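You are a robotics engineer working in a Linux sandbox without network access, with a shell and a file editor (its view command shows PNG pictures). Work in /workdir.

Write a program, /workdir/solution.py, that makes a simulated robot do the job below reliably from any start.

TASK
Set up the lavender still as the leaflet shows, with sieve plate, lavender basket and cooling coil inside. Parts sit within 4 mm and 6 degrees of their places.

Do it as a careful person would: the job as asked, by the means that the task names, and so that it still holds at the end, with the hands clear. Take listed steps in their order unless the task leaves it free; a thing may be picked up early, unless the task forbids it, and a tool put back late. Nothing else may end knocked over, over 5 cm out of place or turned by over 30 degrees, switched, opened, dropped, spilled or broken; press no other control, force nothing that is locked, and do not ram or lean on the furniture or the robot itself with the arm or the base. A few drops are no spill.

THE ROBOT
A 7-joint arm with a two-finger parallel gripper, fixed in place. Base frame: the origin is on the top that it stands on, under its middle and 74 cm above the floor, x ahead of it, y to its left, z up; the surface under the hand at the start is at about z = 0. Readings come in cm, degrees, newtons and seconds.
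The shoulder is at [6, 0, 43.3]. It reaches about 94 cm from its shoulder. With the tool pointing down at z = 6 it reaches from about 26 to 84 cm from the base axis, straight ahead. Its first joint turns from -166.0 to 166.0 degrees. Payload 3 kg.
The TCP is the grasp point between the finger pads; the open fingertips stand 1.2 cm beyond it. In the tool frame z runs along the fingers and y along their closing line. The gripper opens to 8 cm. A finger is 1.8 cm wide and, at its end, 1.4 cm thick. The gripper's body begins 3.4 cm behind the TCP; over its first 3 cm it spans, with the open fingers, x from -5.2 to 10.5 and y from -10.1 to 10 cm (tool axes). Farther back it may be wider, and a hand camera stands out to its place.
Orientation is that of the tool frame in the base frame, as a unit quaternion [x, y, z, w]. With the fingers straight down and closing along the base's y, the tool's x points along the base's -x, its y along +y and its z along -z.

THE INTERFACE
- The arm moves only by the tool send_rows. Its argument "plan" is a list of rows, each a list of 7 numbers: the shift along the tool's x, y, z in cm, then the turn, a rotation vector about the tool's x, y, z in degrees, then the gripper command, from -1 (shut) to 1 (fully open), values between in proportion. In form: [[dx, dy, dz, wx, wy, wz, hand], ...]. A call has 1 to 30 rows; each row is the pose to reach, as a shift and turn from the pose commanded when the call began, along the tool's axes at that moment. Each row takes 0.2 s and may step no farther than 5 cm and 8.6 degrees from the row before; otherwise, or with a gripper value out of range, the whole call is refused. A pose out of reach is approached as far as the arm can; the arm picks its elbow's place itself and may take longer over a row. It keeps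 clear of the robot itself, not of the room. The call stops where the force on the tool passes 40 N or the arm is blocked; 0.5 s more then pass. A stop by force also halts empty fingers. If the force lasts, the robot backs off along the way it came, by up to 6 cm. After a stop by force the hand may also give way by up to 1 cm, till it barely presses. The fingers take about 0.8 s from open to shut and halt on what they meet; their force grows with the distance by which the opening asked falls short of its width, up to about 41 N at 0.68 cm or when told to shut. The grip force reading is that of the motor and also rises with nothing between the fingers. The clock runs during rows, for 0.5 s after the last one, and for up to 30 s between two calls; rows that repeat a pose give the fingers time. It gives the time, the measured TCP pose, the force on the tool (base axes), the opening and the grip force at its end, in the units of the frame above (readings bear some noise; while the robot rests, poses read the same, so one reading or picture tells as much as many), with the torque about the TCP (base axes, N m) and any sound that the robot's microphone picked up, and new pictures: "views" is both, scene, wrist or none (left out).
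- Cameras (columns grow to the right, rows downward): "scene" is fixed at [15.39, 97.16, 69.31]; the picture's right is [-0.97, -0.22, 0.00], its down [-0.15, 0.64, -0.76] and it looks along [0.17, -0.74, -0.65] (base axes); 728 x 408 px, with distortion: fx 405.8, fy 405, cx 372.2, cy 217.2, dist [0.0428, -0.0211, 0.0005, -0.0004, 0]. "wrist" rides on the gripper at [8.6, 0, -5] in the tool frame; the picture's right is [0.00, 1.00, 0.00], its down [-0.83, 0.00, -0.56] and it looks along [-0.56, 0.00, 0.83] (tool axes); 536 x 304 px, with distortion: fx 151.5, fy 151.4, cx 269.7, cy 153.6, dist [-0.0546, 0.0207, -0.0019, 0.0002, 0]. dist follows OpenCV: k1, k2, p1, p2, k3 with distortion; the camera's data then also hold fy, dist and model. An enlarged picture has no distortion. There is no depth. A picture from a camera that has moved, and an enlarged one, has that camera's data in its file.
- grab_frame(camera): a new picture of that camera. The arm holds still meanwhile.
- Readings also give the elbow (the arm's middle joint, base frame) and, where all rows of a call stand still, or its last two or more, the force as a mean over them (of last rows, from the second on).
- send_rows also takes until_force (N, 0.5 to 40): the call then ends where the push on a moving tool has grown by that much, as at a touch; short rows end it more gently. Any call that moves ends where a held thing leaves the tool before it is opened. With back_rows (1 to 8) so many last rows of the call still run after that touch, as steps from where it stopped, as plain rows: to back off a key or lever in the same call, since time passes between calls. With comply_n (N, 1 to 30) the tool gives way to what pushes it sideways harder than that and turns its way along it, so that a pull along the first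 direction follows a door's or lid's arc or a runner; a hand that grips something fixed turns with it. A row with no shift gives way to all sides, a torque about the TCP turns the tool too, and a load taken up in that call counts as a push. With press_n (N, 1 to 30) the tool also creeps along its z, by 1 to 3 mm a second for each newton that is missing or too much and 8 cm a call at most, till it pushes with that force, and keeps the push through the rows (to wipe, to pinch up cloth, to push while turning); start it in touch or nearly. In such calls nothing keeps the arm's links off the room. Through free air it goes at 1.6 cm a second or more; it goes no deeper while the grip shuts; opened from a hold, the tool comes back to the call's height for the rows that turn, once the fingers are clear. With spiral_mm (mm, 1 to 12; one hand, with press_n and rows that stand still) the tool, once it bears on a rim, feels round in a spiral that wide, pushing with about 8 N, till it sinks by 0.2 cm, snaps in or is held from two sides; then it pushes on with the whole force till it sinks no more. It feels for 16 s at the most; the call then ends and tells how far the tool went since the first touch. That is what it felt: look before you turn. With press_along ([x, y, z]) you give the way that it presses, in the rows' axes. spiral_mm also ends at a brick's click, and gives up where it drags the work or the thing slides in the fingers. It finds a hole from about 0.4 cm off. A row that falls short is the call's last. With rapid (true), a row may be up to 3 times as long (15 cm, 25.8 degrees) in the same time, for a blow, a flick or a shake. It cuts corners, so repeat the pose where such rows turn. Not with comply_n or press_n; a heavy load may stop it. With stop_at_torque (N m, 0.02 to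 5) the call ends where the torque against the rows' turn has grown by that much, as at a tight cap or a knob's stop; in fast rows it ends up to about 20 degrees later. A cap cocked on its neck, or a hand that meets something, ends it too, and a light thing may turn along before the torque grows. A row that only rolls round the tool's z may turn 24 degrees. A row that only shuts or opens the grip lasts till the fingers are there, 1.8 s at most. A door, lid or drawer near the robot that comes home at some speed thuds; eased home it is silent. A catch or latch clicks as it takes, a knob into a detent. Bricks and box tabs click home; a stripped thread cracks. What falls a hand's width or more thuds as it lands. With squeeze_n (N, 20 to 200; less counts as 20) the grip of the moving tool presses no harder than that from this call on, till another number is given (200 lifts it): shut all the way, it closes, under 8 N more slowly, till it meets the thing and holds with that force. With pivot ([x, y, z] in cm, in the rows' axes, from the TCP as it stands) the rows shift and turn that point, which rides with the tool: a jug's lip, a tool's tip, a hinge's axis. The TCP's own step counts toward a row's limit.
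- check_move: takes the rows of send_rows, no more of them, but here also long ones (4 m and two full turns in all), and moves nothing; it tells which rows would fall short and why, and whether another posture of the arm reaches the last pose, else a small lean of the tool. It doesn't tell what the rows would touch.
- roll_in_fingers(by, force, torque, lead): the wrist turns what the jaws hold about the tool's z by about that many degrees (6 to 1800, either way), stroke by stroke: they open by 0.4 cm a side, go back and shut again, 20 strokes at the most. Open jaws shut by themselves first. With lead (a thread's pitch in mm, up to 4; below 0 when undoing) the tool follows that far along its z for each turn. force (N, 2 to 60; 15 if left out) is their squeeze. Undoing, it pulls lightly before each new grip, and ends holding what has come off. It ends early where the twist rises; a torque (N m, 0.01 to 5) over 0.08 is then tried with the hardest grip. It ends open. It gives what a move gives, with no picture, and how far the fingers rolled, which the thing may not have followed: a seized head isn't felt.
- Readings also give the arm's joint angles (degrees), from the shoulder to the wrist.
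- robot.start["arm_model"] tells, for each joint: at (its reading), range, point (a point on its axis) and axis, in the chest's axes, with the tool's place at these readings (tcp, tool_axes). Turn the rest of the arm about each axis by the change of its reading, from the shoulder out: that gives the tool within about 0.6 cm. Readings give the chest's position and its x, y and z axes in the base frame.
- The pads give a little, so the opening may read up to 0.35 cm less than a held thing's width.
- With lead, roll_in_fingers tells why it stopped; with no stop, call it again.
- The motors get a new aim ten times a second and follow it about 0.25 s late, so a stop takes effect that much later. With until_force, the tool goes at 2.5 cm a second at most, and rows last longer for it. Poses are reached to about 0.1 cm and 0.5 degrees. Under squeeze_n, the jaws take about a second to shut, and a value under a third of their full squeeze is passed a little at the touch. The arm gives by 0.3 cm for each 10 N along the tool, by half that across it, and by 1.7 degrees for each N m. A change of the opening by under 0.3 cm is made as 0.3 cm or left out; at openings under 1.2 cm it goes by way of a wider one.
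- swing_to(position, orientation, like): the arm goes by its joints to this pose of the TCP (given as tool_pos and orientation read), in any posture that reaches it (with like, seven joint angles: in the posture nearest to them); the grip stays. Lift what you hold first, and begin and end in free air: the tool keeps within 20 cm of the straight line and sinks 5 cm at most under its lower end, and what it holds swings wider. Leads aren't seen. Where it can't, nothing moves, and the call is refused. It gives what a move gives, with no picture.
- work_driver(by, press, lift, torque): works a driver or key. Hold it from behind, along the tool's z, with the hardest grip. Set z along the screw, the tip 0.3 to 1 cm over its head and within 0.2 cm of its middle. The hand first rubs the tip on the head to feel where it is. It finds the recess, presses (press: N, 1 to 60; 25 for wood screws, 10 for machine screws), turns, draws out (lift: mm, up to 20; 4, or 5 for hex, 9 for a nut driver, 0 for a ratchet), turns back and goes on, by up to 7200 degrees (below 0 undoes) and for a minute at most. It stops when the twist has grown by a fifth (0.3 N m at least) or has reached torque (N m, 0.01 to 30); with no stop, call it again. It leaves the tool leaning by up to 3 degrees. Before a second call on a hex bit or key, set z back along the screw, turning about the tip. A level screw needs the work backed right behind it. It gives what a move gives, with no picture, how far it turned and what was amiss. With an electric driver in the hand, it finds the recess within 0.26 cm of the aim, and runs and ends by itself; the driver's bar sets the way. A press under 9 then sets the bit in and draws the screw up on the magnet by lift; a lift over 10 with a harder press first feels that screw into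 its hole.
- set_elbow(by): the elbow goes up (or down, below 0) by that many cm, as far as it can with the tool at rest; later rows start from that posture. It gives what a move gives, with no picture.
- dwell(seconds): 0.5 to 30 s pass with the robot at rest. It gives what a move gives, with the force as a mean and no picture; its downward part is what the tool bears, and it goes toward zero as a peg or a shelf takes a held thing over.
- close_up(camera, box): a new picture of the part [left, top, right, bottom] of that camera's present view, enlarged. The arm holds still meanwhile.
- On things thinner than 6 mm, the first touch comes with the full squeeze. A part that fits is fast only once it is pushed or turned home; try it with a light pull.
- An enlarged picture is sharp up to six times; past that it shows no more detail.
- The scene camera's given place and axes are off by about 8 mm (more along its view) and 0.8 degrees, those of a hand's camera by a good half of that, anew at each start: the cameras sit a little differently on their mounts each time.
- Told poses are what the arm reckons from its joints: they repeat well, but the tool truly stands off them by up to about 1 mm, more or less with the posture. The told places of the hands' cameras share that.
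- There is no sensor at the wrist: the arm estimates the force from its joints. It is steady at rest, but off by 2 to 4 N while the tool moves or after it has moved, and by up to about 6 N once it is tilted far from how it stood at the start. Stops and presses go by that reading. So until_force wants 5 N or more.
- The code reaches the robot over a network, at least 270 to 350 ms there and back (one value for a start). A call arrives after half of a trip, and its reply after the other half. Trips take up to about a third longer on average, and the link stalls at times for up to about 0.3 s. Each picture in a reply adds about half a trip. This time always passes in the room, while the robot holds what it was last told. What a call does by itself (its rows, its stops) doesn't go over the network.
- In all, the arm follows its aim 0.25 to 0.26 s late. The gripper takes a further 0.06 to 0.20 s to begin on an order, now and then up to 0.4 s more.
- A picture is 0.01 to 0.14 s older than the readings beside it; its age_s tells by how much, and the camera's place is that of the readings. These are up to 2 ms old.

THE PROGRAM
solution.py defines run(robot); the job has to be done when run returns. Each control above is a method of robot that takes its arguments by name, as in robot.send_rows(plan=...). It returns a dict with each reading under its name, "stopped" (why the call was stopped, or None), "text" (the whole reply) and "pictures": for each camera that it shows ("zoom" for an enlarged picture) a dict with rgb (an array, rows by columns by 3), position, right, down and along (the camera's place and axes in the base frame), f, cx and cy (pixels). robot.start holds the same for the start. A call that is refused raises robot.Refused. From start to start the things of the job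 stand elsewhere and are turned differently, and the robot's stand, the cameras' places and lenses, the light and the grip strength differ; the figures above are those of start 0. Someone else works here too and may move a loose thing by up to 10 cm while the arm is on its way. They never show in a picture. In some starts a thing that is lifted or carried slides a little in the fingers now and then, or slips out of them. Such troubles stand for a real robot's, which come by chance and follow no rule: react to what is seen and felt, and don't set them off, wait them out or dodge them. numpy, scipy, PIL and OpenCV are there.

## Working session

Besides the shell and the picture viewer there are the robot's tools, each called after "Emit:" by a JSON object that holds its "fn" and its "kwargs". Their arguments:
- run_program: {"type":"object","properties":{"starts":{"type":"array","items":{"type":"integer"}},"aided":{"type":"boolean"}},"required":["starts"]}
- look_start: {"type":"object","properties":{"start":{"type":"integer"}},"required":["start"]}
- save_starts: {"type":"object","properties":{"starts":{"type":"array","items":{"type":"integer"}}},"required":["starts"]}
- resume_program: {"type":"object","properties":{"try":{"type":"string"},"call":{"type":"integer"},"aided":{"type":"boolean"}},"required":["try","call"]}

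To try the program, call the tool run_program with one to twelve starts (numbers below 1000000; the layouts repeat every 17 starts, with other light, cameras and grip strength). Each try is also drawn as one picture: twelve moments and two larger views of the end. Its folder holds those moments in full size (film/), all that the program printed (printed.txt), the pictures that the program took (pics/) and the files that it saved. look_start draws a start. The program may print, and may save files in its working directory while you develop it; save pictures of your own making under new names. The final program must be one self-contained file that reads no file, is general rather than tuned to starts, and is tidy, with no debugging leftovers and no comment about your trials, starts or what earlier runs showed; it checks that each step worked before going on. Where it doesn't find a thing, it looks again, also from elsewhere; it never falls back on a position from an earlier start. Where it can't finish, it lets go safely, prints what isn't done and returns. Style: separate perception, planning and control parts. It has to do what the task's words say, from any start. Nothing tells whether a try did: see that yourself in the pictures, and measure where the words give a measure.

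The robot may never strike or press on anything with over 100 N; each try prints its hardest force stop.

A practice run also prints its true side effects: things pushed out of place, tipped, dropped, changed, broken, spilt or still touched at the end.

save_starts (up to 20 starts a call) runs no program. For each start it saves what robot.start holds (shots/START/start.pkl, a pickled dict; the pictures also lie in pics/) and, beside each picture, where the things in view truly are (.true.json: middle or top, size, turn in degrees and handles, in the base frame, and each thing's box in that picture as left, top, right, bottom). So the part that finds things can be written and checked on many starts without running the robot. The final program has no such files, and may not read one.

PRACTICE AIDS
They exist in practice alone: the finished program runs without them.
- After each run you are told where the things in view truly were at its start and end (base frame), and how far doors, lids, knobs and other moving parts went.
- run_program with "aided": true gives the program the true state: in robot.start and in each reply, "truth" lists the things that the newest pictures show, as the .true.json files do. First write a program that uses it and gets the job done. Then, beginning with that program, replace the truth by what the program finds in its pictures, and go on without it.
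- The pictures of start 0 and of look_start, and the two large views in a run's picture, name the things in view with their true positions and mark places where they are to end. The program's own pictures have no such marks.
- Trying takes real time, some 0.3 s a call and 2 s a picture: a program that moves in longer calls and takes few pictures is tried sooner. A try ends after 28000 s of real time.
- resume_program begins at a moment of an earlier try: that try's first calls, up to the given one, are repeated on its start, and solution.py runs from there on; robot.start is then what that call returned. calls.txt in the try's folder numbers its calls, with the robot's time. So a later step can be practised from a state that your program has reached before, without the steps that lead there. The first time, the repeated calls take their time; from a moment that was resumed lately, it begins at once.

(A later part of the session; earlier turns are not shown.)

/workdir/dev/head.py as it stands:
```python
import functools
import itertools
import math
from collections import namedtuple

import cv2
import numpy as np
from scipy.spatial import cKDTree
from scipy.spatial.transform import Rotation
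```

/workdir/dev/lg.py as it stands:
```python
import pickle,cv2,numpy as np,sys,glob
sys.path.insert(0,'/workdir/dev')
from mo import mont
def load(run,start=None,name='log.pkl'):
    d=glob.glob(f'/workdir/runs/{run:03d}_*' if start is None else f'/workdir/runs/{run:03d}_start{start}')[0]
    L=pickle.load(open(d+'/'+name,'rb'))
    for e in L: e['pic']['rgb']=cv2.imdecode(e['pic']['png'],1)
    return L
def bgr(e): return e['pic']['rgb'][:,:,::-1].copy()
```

```bash
cd /workdir && cat src/h_plan.py src/i_arm.py dev/e7.py dev/common.py
```

```text
# ======================================================================
# Planning: free space, grasps, ways in and out, and paths
# ======================================================================

TRAVEL_MARGIN = 2.0
LEAST_ROOM = 0.12
RELEASE_GAP = 0.5

Grasp = namedtuple("Grasp", "cost tool width")  # the tool's pose in the part's frame
Visit = namedtuple("Visit", "cost route joints opening")  # tool poses from the spot outward; the posture at the last


class Space:
    """The things on the table as a cloud of points, with the room that the robot has among them."""

    PLINTH_POINTS = PLINTH.surface(1.2)
    PLINTH_TREE = cKDTree(PLINTH_POINTS)
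    # Balls that cover the arm: the joint whose frame holds the ball, its place in that frame, its radius.
    BALLS = ((2, (4, 0, -12), 7.0), (3, (0, 0, 0), 8.5), (3, (-8, 0, 9), 7.0), (3, (-8, 0, 18), 7.0),
             (4, (0, 4, -11), 7.0), (4, (0, -4, -11), 7.0), (5, (0, 5, 0), 6.5), (5, (0, -5, 0), 6.5),
             (6, (0, 0, -4), 5.5), (6, (0, 0, 1), 5.5))

    def __init__(self, kinematics, things):
        self.kinematics = kinematics
        self.clouds = [apply(t.pose, t.kind.points) for t in things if t.pose is not None]
        self.lows = np.array([c.min(axis=0) for c in self.clouds]).reshape(-1, 3)
        self.highs = np.array([c.max(axis=0) for c in self.clouds]).reshape(-1, 3)
        self.tree = cKDTree(np.concatenate(self.clouds + [self.PLINTH_POINTS]))

    def hand_room(self, tool, opening, limit=TRAVEL_MARGIN):
        hand, back = hand_with(round(opening, 1)), inverse(tool)
        corners = apply(tool, hand.corners)
        low, high = corners.min(axis=0) - limit - 3, corners.max(axis=0) + limit + 3
        room = min(limit, np.min(corners[:, 2] + np.where(hand.corners[:, 2] > -1, 0.9, -0.3)))
        if corners[:, 2].min() < 0.08:
            return 0.0
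        for k in np.flatnonzero(np.all((self.lows < high) & (self.highs > low), axis=1)):
            room = hand.clearance(apply(back, self.clouds[k]), room)
            if room < 0:
                return room
        near = self.PLINTH_POINTS[np.all((self.PLINTH_POINTS > low) & (self.PLINTH_POINTS < high), axis=1)]
        return hand_with(FULL_OPENING).clearance(apply(back, near), room + 0.6) - 0.6

    def load_room(self, tool, load, limit=TRAVEL_MARGIN):
        """The room round the points of a held part, which are given in the tool's frame."""
        points = apply(tool, load)
        return min(limit, points[:, 2].min(), self.tree.query(points, distance_upper_bound=limit)[0].min())

    def arm_room(self, joints, limit=TRAVEL_MARGIN):
        frames = self.kinematics.frames(joints)
        centres = np.stack([frames[..., k, :3, :3] @ at + frames[..., k, :3, 3] for k, at, _ in self.BALLS], axis=-2)
        reach = np.minimum(self.tree.query(centres, distance_upper_bound=10 + limit)[0], centres[..., 2])
        return np.minimum((reach - [radius for _, _, radius in self.BALLS]).min(axis=-1), limit)

    def room(self, tool, opening, load, limit=TRAVEL_MARGIN):
        room = self.hand_room(tool, opening, limit)
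        return room if load is None or room <= 0 else self.load_room(tool, load, room)


@functools.lru_cache(maxsize=None)
def grasps_of(kind):
    """The ways to hold a part, the handiest first."""
    found = []
    tilts = [0] + [sign * t for t in (8, 15, 22, 30, 40, 50, 60, 75, 90, 110, 130, 150) for sign in (-1, 1)] + [180]
    for hold, tilt in itertools.product(kind.holds, tilts):
        upward = math.copysign(1, math.cos(math.radians(tilt)) + 1e-6)
        rise = FINGERTIP * abs(math.cos(math.radians(tilt))) + PAD_HALF_WIDTH * abs(math.sin(math.radians(tilt)))
        length = hold.high - hold.low
        for tips in np.arange(-0.72, length - 0.6, 0.45 if length < 4 else 0.9):
            overlap = min(length, tips + 2 * PAD_HALF_WIDTH) - max(tips, 0)
            height = (hold.low if upward > 0 else hold.high) + upward * (tips + rise)
            tool = hold.at @ tool_down((0, 0, height), 0, tilt)
            own = apply(inverse(tool), kind.points)
            if overlap > 0.6 and hand_with(round(hold.width + 0.8, 1)).clearance(own, 0.5) > 0.1:
                above = np.clip((tool[2, 3] - kind.weight[2]) / 2, -1, 1)
                cost = hold.cost + min(abs(tilt), 90) / 30 + 1.5 * (1.6 - min(overlap, 1.6)) + 0.5 * (1 - above)
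                found.append(Grasp(cost, tool, hold.width))
    return sorted(found, key=lambda grasp: grasp.cost)


def spins(kind, pose):
    """All the poses in which the part looks as it does in this one."""
    return [pose @ turn(z=a) for a in range(0, 360, kind.period or 10)]


def load_of(kind, grasp):
    """Points on the part, in the tool's frame."""
    return apply(inverse(grasp.tool), kind.bulk.surface(1.0))


class Planner:
    """Plans for one part among the other things, from the posture that the arm has now."""

    def __init__(self, kinematics, things, joints, failed=()):
        self.kinematics, self.joints, self.failed = kinematics, np.asarray(joints), failed
        self.space = Space(kinematics, things)

    def distance(self, joints):
        """A cost for the way from the present posture."""
        return np.abs((joints - self.joints) / (400, 300, 300, 300, 300, 300, 300)).sum(axis=-1)

    def visit(self, kind, poses, grasp, depth, gaps, bound=np.inf):
        """The best way for the hand to come to the part, or to leave it, at one of these poses."""
        ranked = []
        for pose, gap_ in itertools.product(poses, gaps):
            tool, opening = pose @ grasp.tool, min(grasp.width + gap_, FULL_OPENING)
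            if tool[2, 2] > 0.3 or any(np.all(np.less(gap(tool, other), (3, 15))) for other in self.failed):
                continue
            cost = gaps.index(gap_) + self.crowding(self.space.hand_room(tool, opening, 1.2))
            if cost < bound:
                joints = self.kinematics.best(tool, lambda q: self.kinematics.strain(q) + self.distance(q))
                if joints is not None:
                    ranked.append((cost + self.kinematics.strain(joints) + self.distance(joints), cost, pose, opening))
        best = None
        for least, cost, pose, opening in sorted(ranked, key=lambda entry: entry[0]):
            if least >= bound:
                break
            for extra, route in self.routes(kind, pose, grasp, depth, opening):
                strain, joints = self.postures_along(route)
                if cost + extra + strain < bound:
                    bound = cost + extra + strain
                    best = Visit(bound, route, joints, opening)
                if extra < 0.1 and cost + strain < least + 0.5:
                    break
        return best

    @staticmethod
    def crowding(room):
        return 3.0 * (1.2 - room) ** 2 if room >= LEAST_ROOM else np.inf

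    def routes(self, kind, pose, grasp, depth, opening):
        """Ways out to free air: straight up for the depth of the seat, then on upward or at a slant."""
        tool, load = pose @ grasp.tool, load_of(kind, grasp)
        own, hand = apply(pose, kind.points), hand_with(round(opening, 1))
        outward = level(heading(tool[:3, 3] - self.kinematics.shoulder))
        for extra, way in ((0.0, UP), (0.3, unit(UP + 0.5 * outward)), (0.6, unit(UP + 1.5 * outward)),
                           (0.5, unit(0.3 * UP - tool[:3, 2]))):
            first = depth + 3.0 if extra else depth + 1.0
            offsets = [UP * h for h in np.linspace(0, first, int(first) + 1)[1:]]
            offsets += [UP * first + way * s for s in np.arange(1.0, 16.0)]
            tightest, at_start = 1.2, None
            for offset in offsets:
                there = moved(tool, offset)
                room = self.space.hand_room(there, opening, TRAVEL_MARGIN + 0.3)
                beside = hand.clearance(apply(inverse(there), own), TRAVEL_MARGIN + 0.3)
                carried = self.space.load_room(there, load, TRAVEL_MARGIN + 0.3) if offset[2] > depth + 0.9 else None
                at_start = carried if at_start is None else at_start
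                tightest = min(tightest, room)
                if room < LEAST_ROOM or beside < 0.05 or (carried is not None and carried < min(0.7, at_start - 0.2)):
                    break
                if offset[2] > max(first, 5.0) and min(room, beside, carried) > TRAVEL_MARGIN + 0.2:
                    yield extra + self.crowding(tightest) / 3, [tool, moved(tool, UP * first), there]
                    break

    def postures_along(self, route):
        """The cost of the arm's postures along a route, and its posture at the outer end."""
        kinematics = self.kinematics
        inner, outer = kinematics.postures(route[0]), kinematics.postures(route[-1])
        if not len(outer):
            return np.inf, None
        change = np.abs(inner[:, None] - outer).max(axis=2)
        hard = kinematics.strain(inner)[:, None] + np.maximum(change - 30, 0) / 10
        blocked = self.space.arm_room(inner) < 1.0
        ahead = np.where(blocked[:, None], np.inf, hard).min(axis=0)

        def cost(joints):
            nearest = np.abs(joints[:, None, 3:] - outer[:, 3:]).max(axis=2) + 0.1 * np.abs(joints[:, None, 2] - outer[:, 2])
            own = kinematics.strain(joints) + np.where(self.space.arm_room(joints) < TRAVEL_MARGIN, np.inf, 0)
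            return np.maximum(own, ahead[nearest.argmin(axis=1)]) + 0.2 * own + self.distance(joints)

        joints = kinematics.best(route[-1], cost)
        return cost(joints[None])[0], joints

    def path(self, goal, opening, load=None):
        """Postures through which the arm can swing to the posture `goal`, or None."""
        ends = [self.escapes(self.joints, opening, load), self.escapes(goal, opening, load)]
        pairs = sorted(itertools.product(*ends), key=lambda pair: pair[0][0] + pair[1][0])
        for (_, first, first_free), (_, last, last_free) in pairs:
            if first_free() and last_free() and self.free(first, last, opening, load):
                stops = [self.joints, first, last, goal]
                return [b for a, b in zip(stops, stops[1:]) if a is not b]
        return None

    def escapes(self, joints, opening, load):
        """The posture itself and others above it: (cost, posture, test of the way between them)."""
        tool = self.kinematics.tool(joints)
        outward = level(heading(tool[:3, 3] - self.kinematics.shoulder))
        found = [(0.0, joints, lambda: True)]
        for rise, out in itertools.product((0, 5, 10, 16, 23, 32, 42), (0, -9, 9, -20, 18)):
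            if (rise or out) and tool[2, 3] + rise < 62:
                other = self.kinematics.best(moved(tool, rise * UP + out * outward), lambda q: (
                    self.kinematics.strain(q) + np.sum(((q - joints) / 40) ** 2, axis=-1)))
                if other is not None and self.kinematics.margin(other) > 3:
                    test = functools.partial(self.free, joints, other, opening, load)
                    found.append((rise + abs(out) / 2 + np.abs(other - joints).max() / 20, other,
                                  functools.lru_cache(None)(test)))
        return found

    def free(self, first, last, opening, load):
        """Whether the joints can go straight from one posture to the other; less room will do near tight ends."""
        count = int(np.sum(np.abs(last - first) * (0.6, 0.6, 0.3, 0.5, 0.25, 0.25, 0.12)) / 1.2) + 2
        joints = np.linspace(first, last, count)
        tools = self.kinematics.tool(joints)
        here = self.space.room(self.kinematics.tool(self.joints), opening, load)
        gone = np.linalg.norm(tools[:, :3, 3] - self.kinematics.tool(self.joints)[:3, 3], axis=1)
        needed = np.minimum(TRAVEL_MARGIN, max(here, 0.3) - 0.2 + gone / 8) - 0.01
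        if np.any(self.space.arm_room(joints) < needed - 1.0) or np.any(tools[:, 2, 2] > 0.4):
            return False
        order = sorted(range(count), key=lambda k: (k % 8 > 0, k % 2))
        return all(self.space.room(tools[k], opening, load) >= needed[k] for k in order)
# ======================================================================
# Control: the arm and the gripper
# ======================================================================

class Trouble(Exception):
    """A step did not go as planned."""


class Slipped(Trouble):
    """The held part has left the fingers."""


class Arm:
    """Moves the robot and keeps its latest readings."""

    ROW_TIME, MOST_ROWS = 0.2, 30
    HOP = np.array([45, 40, 45, 45, 60, 45, 100])

    def __init__(self, robot):
        self.robot, self.kinematics = robot, Kinematics(robot.start)
        self.asked, self.held_width = FULL_OPENING, None
        self.read(robot.start)

    def read(self, reply):
        self.tool = frame(reply["tool_pos"], Rotation.from_quat(reply["orientation"]).as_matrix())
        self.joints, self.opening = np.array(reply["joint angles"], float), float(reply["gripper_width"])
        self.force = np.array(reply["force"], float)
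        if self.held_width is not None and self.opening < self.held_width - min(0.6 * self.held_width, 1.2):
            self.held_width = None
            raise Slipped("the part has left the fingers")
        return reply["stopped"]

    def rows_to(self, target, count):
        """Rows that lead straight from the measured pose to the target."""
        steps = [between(np.eye(4), inverse(self.tool) @ target, (k + 1) / count) for k in range(count)]
        return [[*map(float, T[:3, 3]), *map(float, vector_of(T[:3, :3])), self.asked / 4 - 1] for T in steps]

    def slide(self, target, speed=2.5, touch=12.0):
        """Move in a straight line, in cm a second, till the push grows by `touch`. Tells whether the way was free."""
        while True:
            distance, angle = gap(self.tool, target)
            count = max(1, math.ceil(max(distance / speed, angle / (5 * speed)) / self.ROW_TIME))
            guard = {} if touch is None else {"until_force": touch}
            if self.read(self.robot.send_rows(plan=self.rows_to(target, count)[:self.MOST_ROWS], views="none", **guard)):
                return False
            left, askew = gap(self.tool, target)
            if count <= self.MOST_ROWS:
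                return left < 0.6 and askew < 2.5
            if left + askew / 5 > distance + angle / 5 - speed:
                return False

    def settle(self, target, tolerance=0.04):
        """Trim away what is left of a small error."""
        for _ in range(3):
            distance, angle = gap(self.tool, target)
            if distance < tolerance and angle < 0.35 or not self.slide(target, touch=None if distance < 0.3 else 12.0):
                break

    def can_slide(self, *poses):
        """Ask the robot whether it would get through these poses."""
        return "every row is in reach" in self.robot.check_move(plan=[self.rows_to(T, 1)[0] for T in poses])["text"]

    def swing(self, joints, halvings=2):
        """Go straight in the joints, in hops that the robot takes as they are."""
        hops = math.ceil(np.max(np.abs(joints - self.joints) / self.HOP) - 1e-6)
        for posture in np.linspace(self.joints, joints, max(hops, 1) + 1)[1:]:
            self.hop(posture, halvings)

    def hop(self, joints, halvings):
        tool = self.kinematics.tool(joints)
        try:
            reply = self.robot.swing_to(position=tool[:3, 3].tolist(), like=joints.tolist(),
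                                        orientation=Rotation.from_matrix(tool[:3, :3]).as_quat().tolist())
        except self.robot.Refused as refusal:
            if not halvings:
                raise Trouble(f"a swing was refused: {refusal}") from None
            self.hop((self.joints + joints) / 2, halvings - 1)
            self.hop(joints, halvings - 1)
            return
        stopped = self.read(reply)
        if stopped:
            raise Trouble(f"a swing was stopped: {stopped}")

    def fingers(self, opening, **options):
        self.asked = float(opening)
        self.read(self.robot.send_rows(plan=[[0.0] * 6 + [self.asked / 4 - 1]], views="none", **options))

    def open(self, opening):
        self.held_width = None
        if abs(opening - self.asked) > 0.05:
            self.fingers(opening)

    def grip(self, width, squeeze):
        """Shut the fingers; tells whether they hold something of about this width."""
        self.fingers(0.0, squeeze_n=squeeze)
        if abs(self.opening - width) < 0.45:
            self.held_width = self.opening
        return self.held_width is not None
import pickle
LOG=[]
def shot(robot,arm,tag,box):
    r=robot.close_up(camera='wrist',box=box); q=dict(r['pictures']['zoom']); q['png']=cv2.imencode('.png',q.pop('rgb'))[1]
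    LOG.append(dict(tag=tag,cam='zoom',pic=q,p=arm.tool[:3,3].copy(),R=arm.tool[:3,:3].copy(),q=arm.joints,w=arm.opening,truth=r.get('truth')))
def run(robot):
    arm=Arm(robot); K=arm.kinematics
    arm.slide(moved(arm.tool,UP*(42-arm.tool[2,3])),15,None)
    az=list(range(-105,96,40))
    if arm.tool[1,3]>0: az=az[::-1]
    for a in az:
        arm.swing(K.best(tool_down(np.array([6,0,42])+level(a)*45,a,-18),K.strain))
        shot(robot,arm,'inner',[134,0,402,152]); shot(robot,arm,'outer',[134,90,402,242])
    pickle.dump(LOG,open('log.pkl','wb'))
import os,sys,pickle,time,json; sys.path.insert(0,'/workdir/dev')
exec(open('/workdir/dev/head.py').read())
for _f in sorted(f[:-3] for f in os.listdir('/workdir/src')): exec(open(f'/workdir/src/{_f}.py').read())
from lg import load,bgr,mont
np.set_printoptions(precision=2,suppress=True,linewidth=170)
def overlay(view,outs,s=2,crop=True):
    im=cv2.resize(view.rgb[:,:,::-1],None,fx=s,fy=s,interpolation=cv2.INTER_CUBIC)
    for o in outs:
        for p,k in zip(o.pixels,o.support()):
            x,y=((p+.5)*s-.5).round().astype(int); im[max(y-(s>1),0):y+1,max(x-(s>1),0):x+1]=(0,255,0) if k>.3 else (255,0,255)
    return im
def mkview(e): return View(e['pic'],frame(e['p'],e['R']),e['w'])
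def truthof(L):
    T={}
    for e in L:
        for t in e['truth'] or []: T.setdefault(t['name'],t)
    return T
```

Emit:
{"fn": "run_program", "kwargs": {"starts": [0,1,2,3,4,5,6,7,8], "aided": true}}

```text
start 0: the program ran to its end; ended at 25 s after 21 calls; force stops 0; side effects: none; picture: runs/011_start0/film.png
truly, at the start (base frame, cm): still stand middle [27.9, 8.0, 6.7], turned -90.0 degrees; spirit burner middle [-1.6, 23.7, 2.3], turned -3.0 degrees; large ring middle [20.7, 41.6, 0.5], turned -174.0 degrees; boiler middle [42.7, 33.8, 3.9], turned -86.0 degrees; sieve plate middle [5.4, 42.4, 1.2], turned -5.0 degrees; short column middle [44.2, 43.8, 3.8], turned -85.0 degrees; lavender basket middle [35.8, 50.3, 3.6], turned 66.0 degrees; onion dome middle [14.1, 60.2, 3.5], turned 1.0 degrees; blue flask middle [33.5, -42.3, 2.6], turned 170.0 degrees; funnel middle [42.6, 2.4, 1.8], turned -73.0 degrees; small ring middle [22.7, -19.1, 0.5], turned -57.0 degrees; tall cooler middle [19.5, -31.3, 5.0], turned -117.0 degrees; cooling coil middle [51.7, -10.7, 2.3], turned 77.0 degrees; swan neck middle [42.0, -22.0, 5.7], turned -90.0 degrees; thermometer middle [47.5, -24.9, 1.4], turned -130.0 degrees; oil phial middle [64.5, -4.0, 4.0], turned -70.0 degrees
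truly, at the end (base frame, cm): still stand middle [27.9, 8.0, 6.7], turned -90.0 degrees; spirit burner middle [-1.6, 23.7, 2.3], turned -3.0 degrees; large ring middle [20.7, 41.6, 0.5], turned -174.0 degrees; boiler middle [42.7, 33.8, 3.9], turned -86.0 degrees; sieve plate middle [5.4, 42.4, 1.2], turned -5.0 degrees; short column middle [44.2, 43.8, 3.8], turned -85.0 degrees; lavender basket middle [35.8, 50.3, 3.6], turned 66.0 degrees; onion dome middle [14.1, 60.2, 3.5], turned 1.0 degrees; blue flask middle [33.5, -42.3, 2.6], turned 170.0 degrees; funnel middle [42.6, 2.4, 1.8], turned -73.0 degrees; small ring middle [22.7, -19.1, 0.5], turned -57.0 degrees; tall cooler middle [19.5, -31.3, 5.0], turned -117.0 degrees; cooling coil middle [51.7, -10.7, 2.3], turned 77.0 degrees; swan neck middle [42.0, -22.0, 5.7], turned -90.0 degrees; thermometer middle [47.5, -24.9, 1.4], turned -130.0 degrees

start 1: the program ran to its end; ended at 27 s after 21 calls; force stops 0; side effects: none; picture: runs/011_start1/film.png
truly, at the start (base frame, cm): still stand middle [25.3, -31.0, 6.7], turned -94.0 degrees; spirit burner middle [21.1, -6.5, 2.3], turned -1.0 degrees; large ring middle [36.3, -4.6, 0.5], turned 176.0 degrees; boiler middle [47.1, -27.7, 3.9], turned 164.0 degrees; short column middle [35.1, 13.6, 3.8], turned 19.0 degrees; lavender basket middle [21.6, 11.8, 3.6], turned -129.0 degrees; onion dome middle [45.0, 7.0, 3.5], turned -177.0 degrees; funnel middle [18.0, -78.8, 1.8], turned -74.0 degrees; small ring middle [27.9, -60.7, 0.5], turned -90.0 degrees; tall cooler middle [17.2, -67.5, 5.0], turned -126.0 degrees; cooling coil middle [54.2, -44.0, 2.3], turned 168.0 degrees; swan neck middle [46.3, -63.9, 5.7], turned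 -76.0 degrees; thermometer middle [42.0, -45.9, 1.4], turned -128.0 degrees; oil phial middle [66.5, -32.0, 4.0], turned -84.0 degrees; oil phial middle [64.5, -44.0, 4.0], turned -70.0 degrees; oil phial middle [67.5, -37.5, 4.0], turned -104.0 degrees
truly, at the end (base frame, cm): still stand middle [25.3, -31.0, 6.7], turned -94.0 degrees; boiler middle [47.1, -27.7, 3.9], turned 164.0 degrees; short column middle [35.1, 13.6, 3.8], turned 19.0 degrees; lavender basket middle [21.6, 11.8, 3.6], turned -129.0 degrees; onion dome middle [45.0, 7.0, 3.5], turned -177.0 degrees; small ring middle [27.9, -60.7, 0.5], turned -90.0 degrees; tall cooler middle [17.2, -67.5, 5.0], turned -126.0 degrees; cooling coil middle [54.2, -44.0, 2.3], turned 168.0 degrees

start 2: the program ran to its end; ended at 26 s after 21 calls; force stops 0; side effects: none; picture: runs/011_start2/film.png
truly, at the start (base frame, cm): still stand middle [26.4, 23.7, 6.7], turned -92.0 degrees; spirit burner middle [2.9, 28.0, 2.3], turned 158.0 degrees; large ring middle [30.8, 52.9, 0.5], turned 106.0 degrees; boiler middle [50.2, 20.5, 3.9], turned -116.0 degrees; sieve plate middle [17.7, 63.4, 1.2], turned -79.0 degrees; short column middle [35.5, 65.7, 3.8], turned -37.0 degrees; lavender basket middle [43.2, 40.6, 3.6], turned 58.0 degrees; onion dome middle [6.1, 63.5, 3.5], turned -104.0 degrees; funnel middle [29.8, -18.2, 1.4], turned 114.0 degrees; small ring middle [19.9, -2.7, 0.5], turned -90.0 degrees; tall cooler middle [33.0, -28.8, 5.0], turned 170.0 degrees; cooling coil middle [44.7, 5.8, 2.3], turned -47.0 degrees; swan neck middle [42.0, -12.0, 5.7], turned -90.0 degrees; parts board middle [38.5, -12.0, 2.9], turned -90.0 degrees; lavender plant middle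 [63.7, -15.5, 15.9], turned -90.0 degrees; oil phial middle [64.5, 6.0, 4.0], turned -70.0 degrees
truly, at the end (base frame, cm): still stand middle [26.4, 23.7, 6.7], turned -92.0 degrees; spirit burner middle [2.9, 28.0, 2.3], turned 158.0 degrees; large ring middle [30.8, 52.9, 0.5], turned 106.0 degrees; boiler middle [50.2, 20.5, 3.9], turned -116.0 degrees; sieve plate middle [17.7, 63.4, 1.2], turned -79.0 degrees; short column middle [35.5, 65.7, 3.8], turned -37.0 degrees; lavender basket middle [43.2, 40.6, 3.6], turned 58.0 degrees; onion dome middle [6.1, 63.5, 3.5], turned -104.0 degrees; cooling coil middle [44.7, 5.8, 2.3], turned -47.0 degrees; swan neck middle [42.0, -12.0, 5.7], turned -90.0 degrees

start 3: the program ran to its end; ended at 26 s after 21 calls; force stops 0; side effects: none; picture: runs/011_start3/film.png
truly, at the start (base frame, cm): still stand middle [28.3, 15.7, 6.7], turned -74.0 degrees; spirit burner middle [6.7, 29.9, 2.3], turned -72.0 degrees; large ring middle [21.3, 48.8, 0.5], turned 120.0 degrees; boiler middle [39.0, 42.6, 3.9], turned -109.0 degrees; sieve plate middle [37.6, 55.5, 1.2], turned -162.0 degrees; short column middle [19.5, 61.9, 3.8], turned 73.0 degrees; lavender basket middle [34.3, 67.7, 3.6], turned 2.0 degrees; onion dome middle [0.6, 46.2, 3.5], turned -17.0 degrees; funnel middle [49.2, 7.9, 1.8], turned -97.0 degrees; small ring middle [27.6, -12.5, 0.5], turned -99.0 degrees; tall cooler middle [14.9, -28.2, 5.0], turned 164.0 degrees; cooling coil middle [52.1, -8.4, 2.4], turned 119.0 degrees; swan neck middle [46.4, -16.3, 5.7], turned -77.0 degrees; thermometer middle [55.0, 3.6, 1.4], turned -10.0 degrees; oil phial middle [64.5, 1.0, 4.0], turned -70.0 degrees; oil phial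 middle [67.5, 7.5, 4.0], turned -104.0 degrees
truly, at the end (base frame, cm): still stand middle [28.3, 15.7, 6.7], turned -74.0 degrees; spirit burner middle [6.7, 29.9, 2.3], turned -72.0 degrees; large ring middle [21.3, 48.8, 0.5], turned 120.0 degrees; boiler middle [39.0, 42.6, 3.9], turned -109.0 degrees; sieve plate middle [37.6, 55.5, 1.2], turned -162.0 degrees; short column middle [19.5, 61.9, 3.8], turned 73.0 degrees; lavender basket middle [34.3, 67.7, 3.6], turned 2.0 degrees; onion dome middle [0.6, 46.2, 3.5], turned -17.0 degrees; blue flask middle [12.6, -19.0, 2.6], turned -145.0 degrees; funnel middle [49.2, 7.9, 1.8], turned -97.0 degrees; small ring middle [27.6, -12.5, 0.5], turned -99.0 degrees; tall cooler middle [14.9, -28.2, 5.0], turned 164.0 degrees; cooling coil middle [52.1, -8.4, 2.4], turned 119.0 degrees; swan neck middle [46.4, -16.3, 5.7], turned -77.0 degrees; thermometer middle [55.0, 3.6, 1.4], turned -10.0 degrees

start 4: the program ran to its end; ended at 25 s after 20 calls; force stops 0; side effects: none; picture: runs/011_start4/film.png
truly, at the start (base frame, cm): still stand middle [41.0, -5.7, 6.7], turned 169.0 degrees; spirit burner middle [16.1, 31.6, 2.3], turned -142.0 degrees; large ring middle [23.4, 18.0, 0.5], turned -87.0 degrees; boiler middle [41.6, 19.3, 3.9], turned -75.0 degrees; sieve plate middle [21.3, 53.4, 1.2], turned 36.0 degrees; short column middle [40.2, 36.1, 3.8], turned 30.0 degrees; lavender basket middle [26.3, 30.5, 3.6], turned -95.0 degrees; onion dome middle [37.6, 53.2, 3.5], turned 164.0 degrees; funnel middle [26.2, -40.6, 1.8], turned 127.0 degrees; small ring middle [16.5, -26.8, 0.5], turned -55.0 degrees; tall cooler middle [31.2, -50.1, 5.0], turned 36.0 degrees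; cooling coil middle [35.0, -25.0, 7.0], turned -90.0 degrees; swan neck middle [42.0, -32.0, 5.7], turned -90.0 degrees; thermometer middle [47.0, -30.2, 1.4], turned -88.0 degrees; leaflet middle [61.3, 31.6, 13.3], turned -90.0 degrees; oil phial middle [66.5, -2.0, 4.0], turned -84.0 degrees
truly, at the end (base frame, cm): still stand middle [41.0, -5.7, 6.7], turned 169.0 degrees; spirit burner middle [16.1, 31.6, 2.3], turned -142.0 degrees; large ring middle [23.4, 18.0, 0.5], turned -87.0 degrees; boiler middle [41.6, 19.3, 3.9], turned -75.0 degrees; sieve plate middle [21.3, 53.4, 1.2], turned 36.0 degrees; short column middle [40.2, 36.1, 3.8], turned 30.0 degrees; lavender basket middle [26.3, 30.5, 3.6], turned -95.0 degrees; onion dome middle [37.6, 53.2, 3.5], turned 164.0 degrees; blue flask middle [13.4, -50.8, 2.6], turned 78.0 degrees; funnel middle [26.2, -40.6, 1.8], turned 127.0 degrees; small ring middle [16.5, -26.8, 0.5], turned -55.0 degrees; tall cooler middle [31.2, -50.1, 5.0], turned 36.0 degrees; cooling coil middle [35.0, -25.0, 7.0], turned -90.0 degrees; swan neck middle [42.0, -32.0, 5.7], turned -90.0 degrees; thermometer middle [47.0, -30.2, 1.4], turned -88.0 degrees

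start 5: the program ran to its end; ended at 30 s after 23 calls; force stops 0; side effects: none; picture: runs/011_start5/film.png
truly, at the start (base frame, cm): still stand middle [33.6, -8.6, 6.7], turned -131.0 degrees; spirit burner middle [74.6, 13.6, 2.3], turned -84.0 degrees; large ring middle [51.4, -19.2, 0.5], turned 138.0 degrees; boiler middle [56.5, 7.5, 3.9], turned -114.0 degrees; sieve plate middle [36.0, 15.4, 1.2], turned -39.0 degrees; short column middle [66.5, 22.5, 3.8], turned -58.0 degrees; lavender basket middle [40.2, 32.0, 3.6], turned -28.0 degrees; onion dome middle [59.8, 34.2, 3.5], turned 25.0 degrees; funnel middle [39.7, -26.5, 1.8], turned 101.0 degrees; small ring middle [13.1, -22.6, 0.5], turned -127.0 degrees; tall cooler middle [-3.0, -42.7, 5.0], turned 131.0 degrees; cooling coil middle [21.2, -28.3, 7.0], turned -135.0 degrees; swan neck middle [21.2, -38.2, 5.7], turned -135.0 degrees; leaflet middle [79.5, -5.2, 13.3], turned -134.0 degrees; oil phial middle [59.8, -34.3, 4.0], turned -129.0 degrees; oil phial middle [56.6, -38.9, 4.0], turned -149.0 degrees
truly, at the end (base frame, cm): still stand middle [33.6, -8.6, 6.7], turned -131.0 degrees; spirit burner middle [74.6, 13.6, 2.3], turned -84.0 degrees; large ring middle [51.4, -19.2, 0.5], turned 138.0 degrees; boiler middle [56.5, 7.5, 3.9], turned -114.0 degrees; sieve plate middle [36.0, 15.4, 1.2], turned -39.0 degrees; short column middle [66.5, 22.5, 3.8], turned -58.0 degrees; lavender basket middle [40.2, 32.0, 3.6], turned -28.0 degrees; onion dome middle [59.8, 34.2, 3.5], turned 25.0 degrees; funnel middle [39.7, -26.5, 1.8], turned 101.0 degrees; small ring middle [13.1, -22.6, 0.5], turned -127.0 degrees; tall cooler middle [-3.0, -42.7, 5.0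], turned 131.0 degrees; cooling coil middle [21.2, -28.3, 7.0], turned -135.0 degrees; swan neck middle [21.2, -38.2, 5.7], turned -135.0 degrees; thermometer middle [26.6, -39.9, 1.4], turned -107.0 degrees

start 6: the program ran to its end; ended at 27 s after 22 calls; force stops 0; side effects: none; picture: runs/011_start6/film.png
truly, at the start (base frame, cm): still stand middle [26.3, 7.7, 6.7], turned -88.0 degrees; spirit burner middle [3.7, 31.7, 2.3], turned -6.0 degrees; large ring middle [22.2, 34.4, 0.5], turned 4.0 degrees; boiler middle [40.6, 33.7, 3.9], turned 167.0 degrees; sieve plate middle [34.2, 44.2, 1.2], turned 6.0 degrees; short column middle [34.6, 60.7, 3.8], turned 77.0 degrees; lavender basket middle [21.1, 47.9, 3.6], turned 75.0 degrees; onion dome middle [20.5, 61.4, 3.5], turned -135.0 degrees; blue flask middle [15.5, -14.5, 2.6], turned -69.0 degrees; funnel middle [49.7, -10.2, 1.8], turned 27.0 degrees; small ring middle [25.7, -21.4, 0.5], turned -86.0 degrees; tall cooler middle [14.4, -27.9, 5.0], turned -65.0 degrees; cooling coil middle [47.5, 12.4, 2.3], turned -46.0 degrees; swan neck middle [42.1, -26.7, 5.7], turned -89.0 degrees; thermometer middle [48.7, -29.8, 1.4], turned 155.0 degrees; oil phial middle [64.5, -4.0, 4.0], turned -70.0 degrees
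truly, at the end (base frame, cm): still stand middle [26.3, 7.7, 6.7], turned -88.0 degrees; spirit burner middle [3.7, 31.7, 2.3], turned -6.0 degrees; large ring middle [22.2, 34.4, 0.5], turned 4.0 degrees; boiler middle [40.6, 33.7, 3.9], turned 167.0 degrees; sieve plate middle [34.2, 44.2, 1.2], turned 6.0 degrees; short column middle [34.6, 60.7, 3.8], turned 77.0 degrees; lavender basket middle [21.1, 47.9, 3.6], turned 75.0 degrees; onion dome middle [20.5, 61.4, 3.5], turned -135.0 degrees; funnel middle [49.7, -10.2, 1.8], turned 27.0 degrees; small ring middle [25.7, -21.4, 0.5], turned -86.0 degrees; cooling coil middle [47.5, 12.4, 2.3], turned -46.0 degrees; swan neck middle [42.1, -26.7, 5.7], turned -89.0 degrees; thermometer middle [48.7, -29.8, 1.4], turned 155.0 degrees

start 7: the program ran to its end; ended at 26 s after 21 calls; force stops 0; side effects: none; picture: runs/011_start7/film.png
truly, at the start (base frame, cm): still stand middle [28.9, -14.6, 6.7], turned -134.0 degrees; spirit burner middle [64.3, 8.6, 2.3], turned -145.0 degrees; large ring middle [46.8, 4.4, 0.5], turned -138.0 degrees; boiler middle [58.1, -3.1, 3.9], turned -137.0 degrees; sieve plate middle [31.9, 18.9, 1.2], turned 172.0 degrees; short column middle [57.6, 14.3, 3.8], turned 116.0 degrees; lavender basket middle [26.6, 6.7, 3.6], turned 35.0 degrees; onion dome middle [45.5, 30.3, 3.5], turned 149.0 degrees; funnel middle [33.7, -39.5, 1.8], turned -178.0 degrees; small ring middle [7.1, -31.0, 0.5], turned -170.0 degrees; tall cooler middle [-8.8, -29.2, 5.0], turned -113.0 degrees; cooling coil middle [41.1, -37.0, 2.2], turned 129.0 degrees; swan neck middle [17.3, -50.5, 5.7], turned -121.0 degrees; thermometer middle [-16.1, -41.5, 1.4], turned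 -38.0 degrees; leaflet middle [72.2, -13.5, 13.3], turned -133.0 degrees; oil phial middle [52.7, -41.4, 4.0], turned -129.0 degrees
truly, at the end (base frame, cm): still stand middle [28.9, -14.6, 6.7], turned -134.0 degrees; spirit burner middle [64.3, 8.6, 2.3], turned -145.0 degrees; large ring middle [46.8, 4.4, 0.5], turned -138.0 degrees; boiler middle [58.1, -3.1, 3.9], turned -137.0 degrees; sieve plate middle [31.9, 18.9, 1.2], turned 172.0 degrees; short column middle [57.6, 14.3, 3.8], turned 116.0 degrees; lavender basket middle [26.6, 6.7, 3.6], turned 35.0 degrees; onion dome middle [45.5, 30.3, 3.5], turned 149.0 degrees; funnel middle [33.7, -39.5, 1.8], turned -178.0 degrees; small ring middle [7.1, -31.0, 0.5], turned -170.0 degrees; tall cooler middle [-8.8, -29.2, 5.0], turned -113.0 degrees; cooling coil middle [41.1, -37.0, 2.2], turned 129.0 degrees; swan neck middle [17.3, -50.5, 5.7], turned -121.0 degrees; thermometer middle [-16.1, -41.5, 1.4], turned -38.0 degrees

start 8: the program ran to its end; ended at 23 s after 20 calls; force stops 0; side effects: none; picture: runs/011_start8/film.png
truly, at the start (base frame, cm): still stand middle [27.0, -11.0, 6.7], turned -137.0 degrees; spirit burner middle [17.3, 5.6, 2.3], turned 60.0 degrees; large ring middle [35.0, 31.9, 0.5], turned 53.0 degrees; boiler middle [59.1, -0.7, 3.9], turned -139.0 degrees; sieve plate middle [64.6, 25.1, 1.2], turned -175.0 degrees; short column middle [71.2, 18.5, 3.8], turned -105.0 degrees; lavender basket middle [25.8, 24.5, 3.6], turned -108.0 degrees; onion dome middle [51.6, 14.5, 3.5], turned 27.0 degrees; blue flask middle [-2.8, -20.3, 2.6], turned -140.0 degrees; funnel middle [35.7, -38.2, 1.8], turned 84.0 degrees; small ring middle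 [42.9, -21.8, 0.5], turned -69.0 degrees; tall cooler middle [-0.4, -40.1, 5.0], turned 13.0 degrees; cooling coil middle [6.1, -27.5, 2.3], turned -44.0 degrees; swan neck middle [17.4, -46.4, 5.7], turned -123.0 degrees; thermometer middle [-13.9, -47.6, 1.4], turned 20.0 degrees; oil phial middle [52.7, -41.4, 4.0], turned -129.0 degrees
truly, at the end (base frame, cm): still stand middle [27.0, -11.0, 6.7], turned -137.0 degrees; spirit burner middle [17.3, 5.6, 2.3], turned 60.0 degrees; large ring middle [35.0, 31.9, 0.5], turned 53.0 degrees; boiler middle [59.1, -0.7, 3.9], turned -139.0 degrees; sieve plate middle [64.6, 25.1, 1.2], turned -175.0 degrees; short column middle [71.2, 18.5, 3.8], turned -105.0 degrees; lavender basket middle [25.8, 24.5, 3.6], turned -108.0 degrees; onion dome middle [51.6, 14.5, 3.5], turned 27.0 degrees; blue flask middle [-2.8, -20.3, 2.6], turned -140.0 degrees; funnel middle [35.7, -38.2, 1.8], turned 84.0 degrees; small ring middle [42.9, -21.8, 0.5], turned -69.0 degrees; tall cooler middle [-0.4, -40.1, 5.0], turned 13.0 degrees; cooling coil middle [6.1, -27.5, 2.3], turned -44.0 degrees; swan neck middle [17.4, -46.4, 5.7], turned -123.0 degrees; thermometer middle [-13.9, -47.6, 1.4], turned 20.0 degrees
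```

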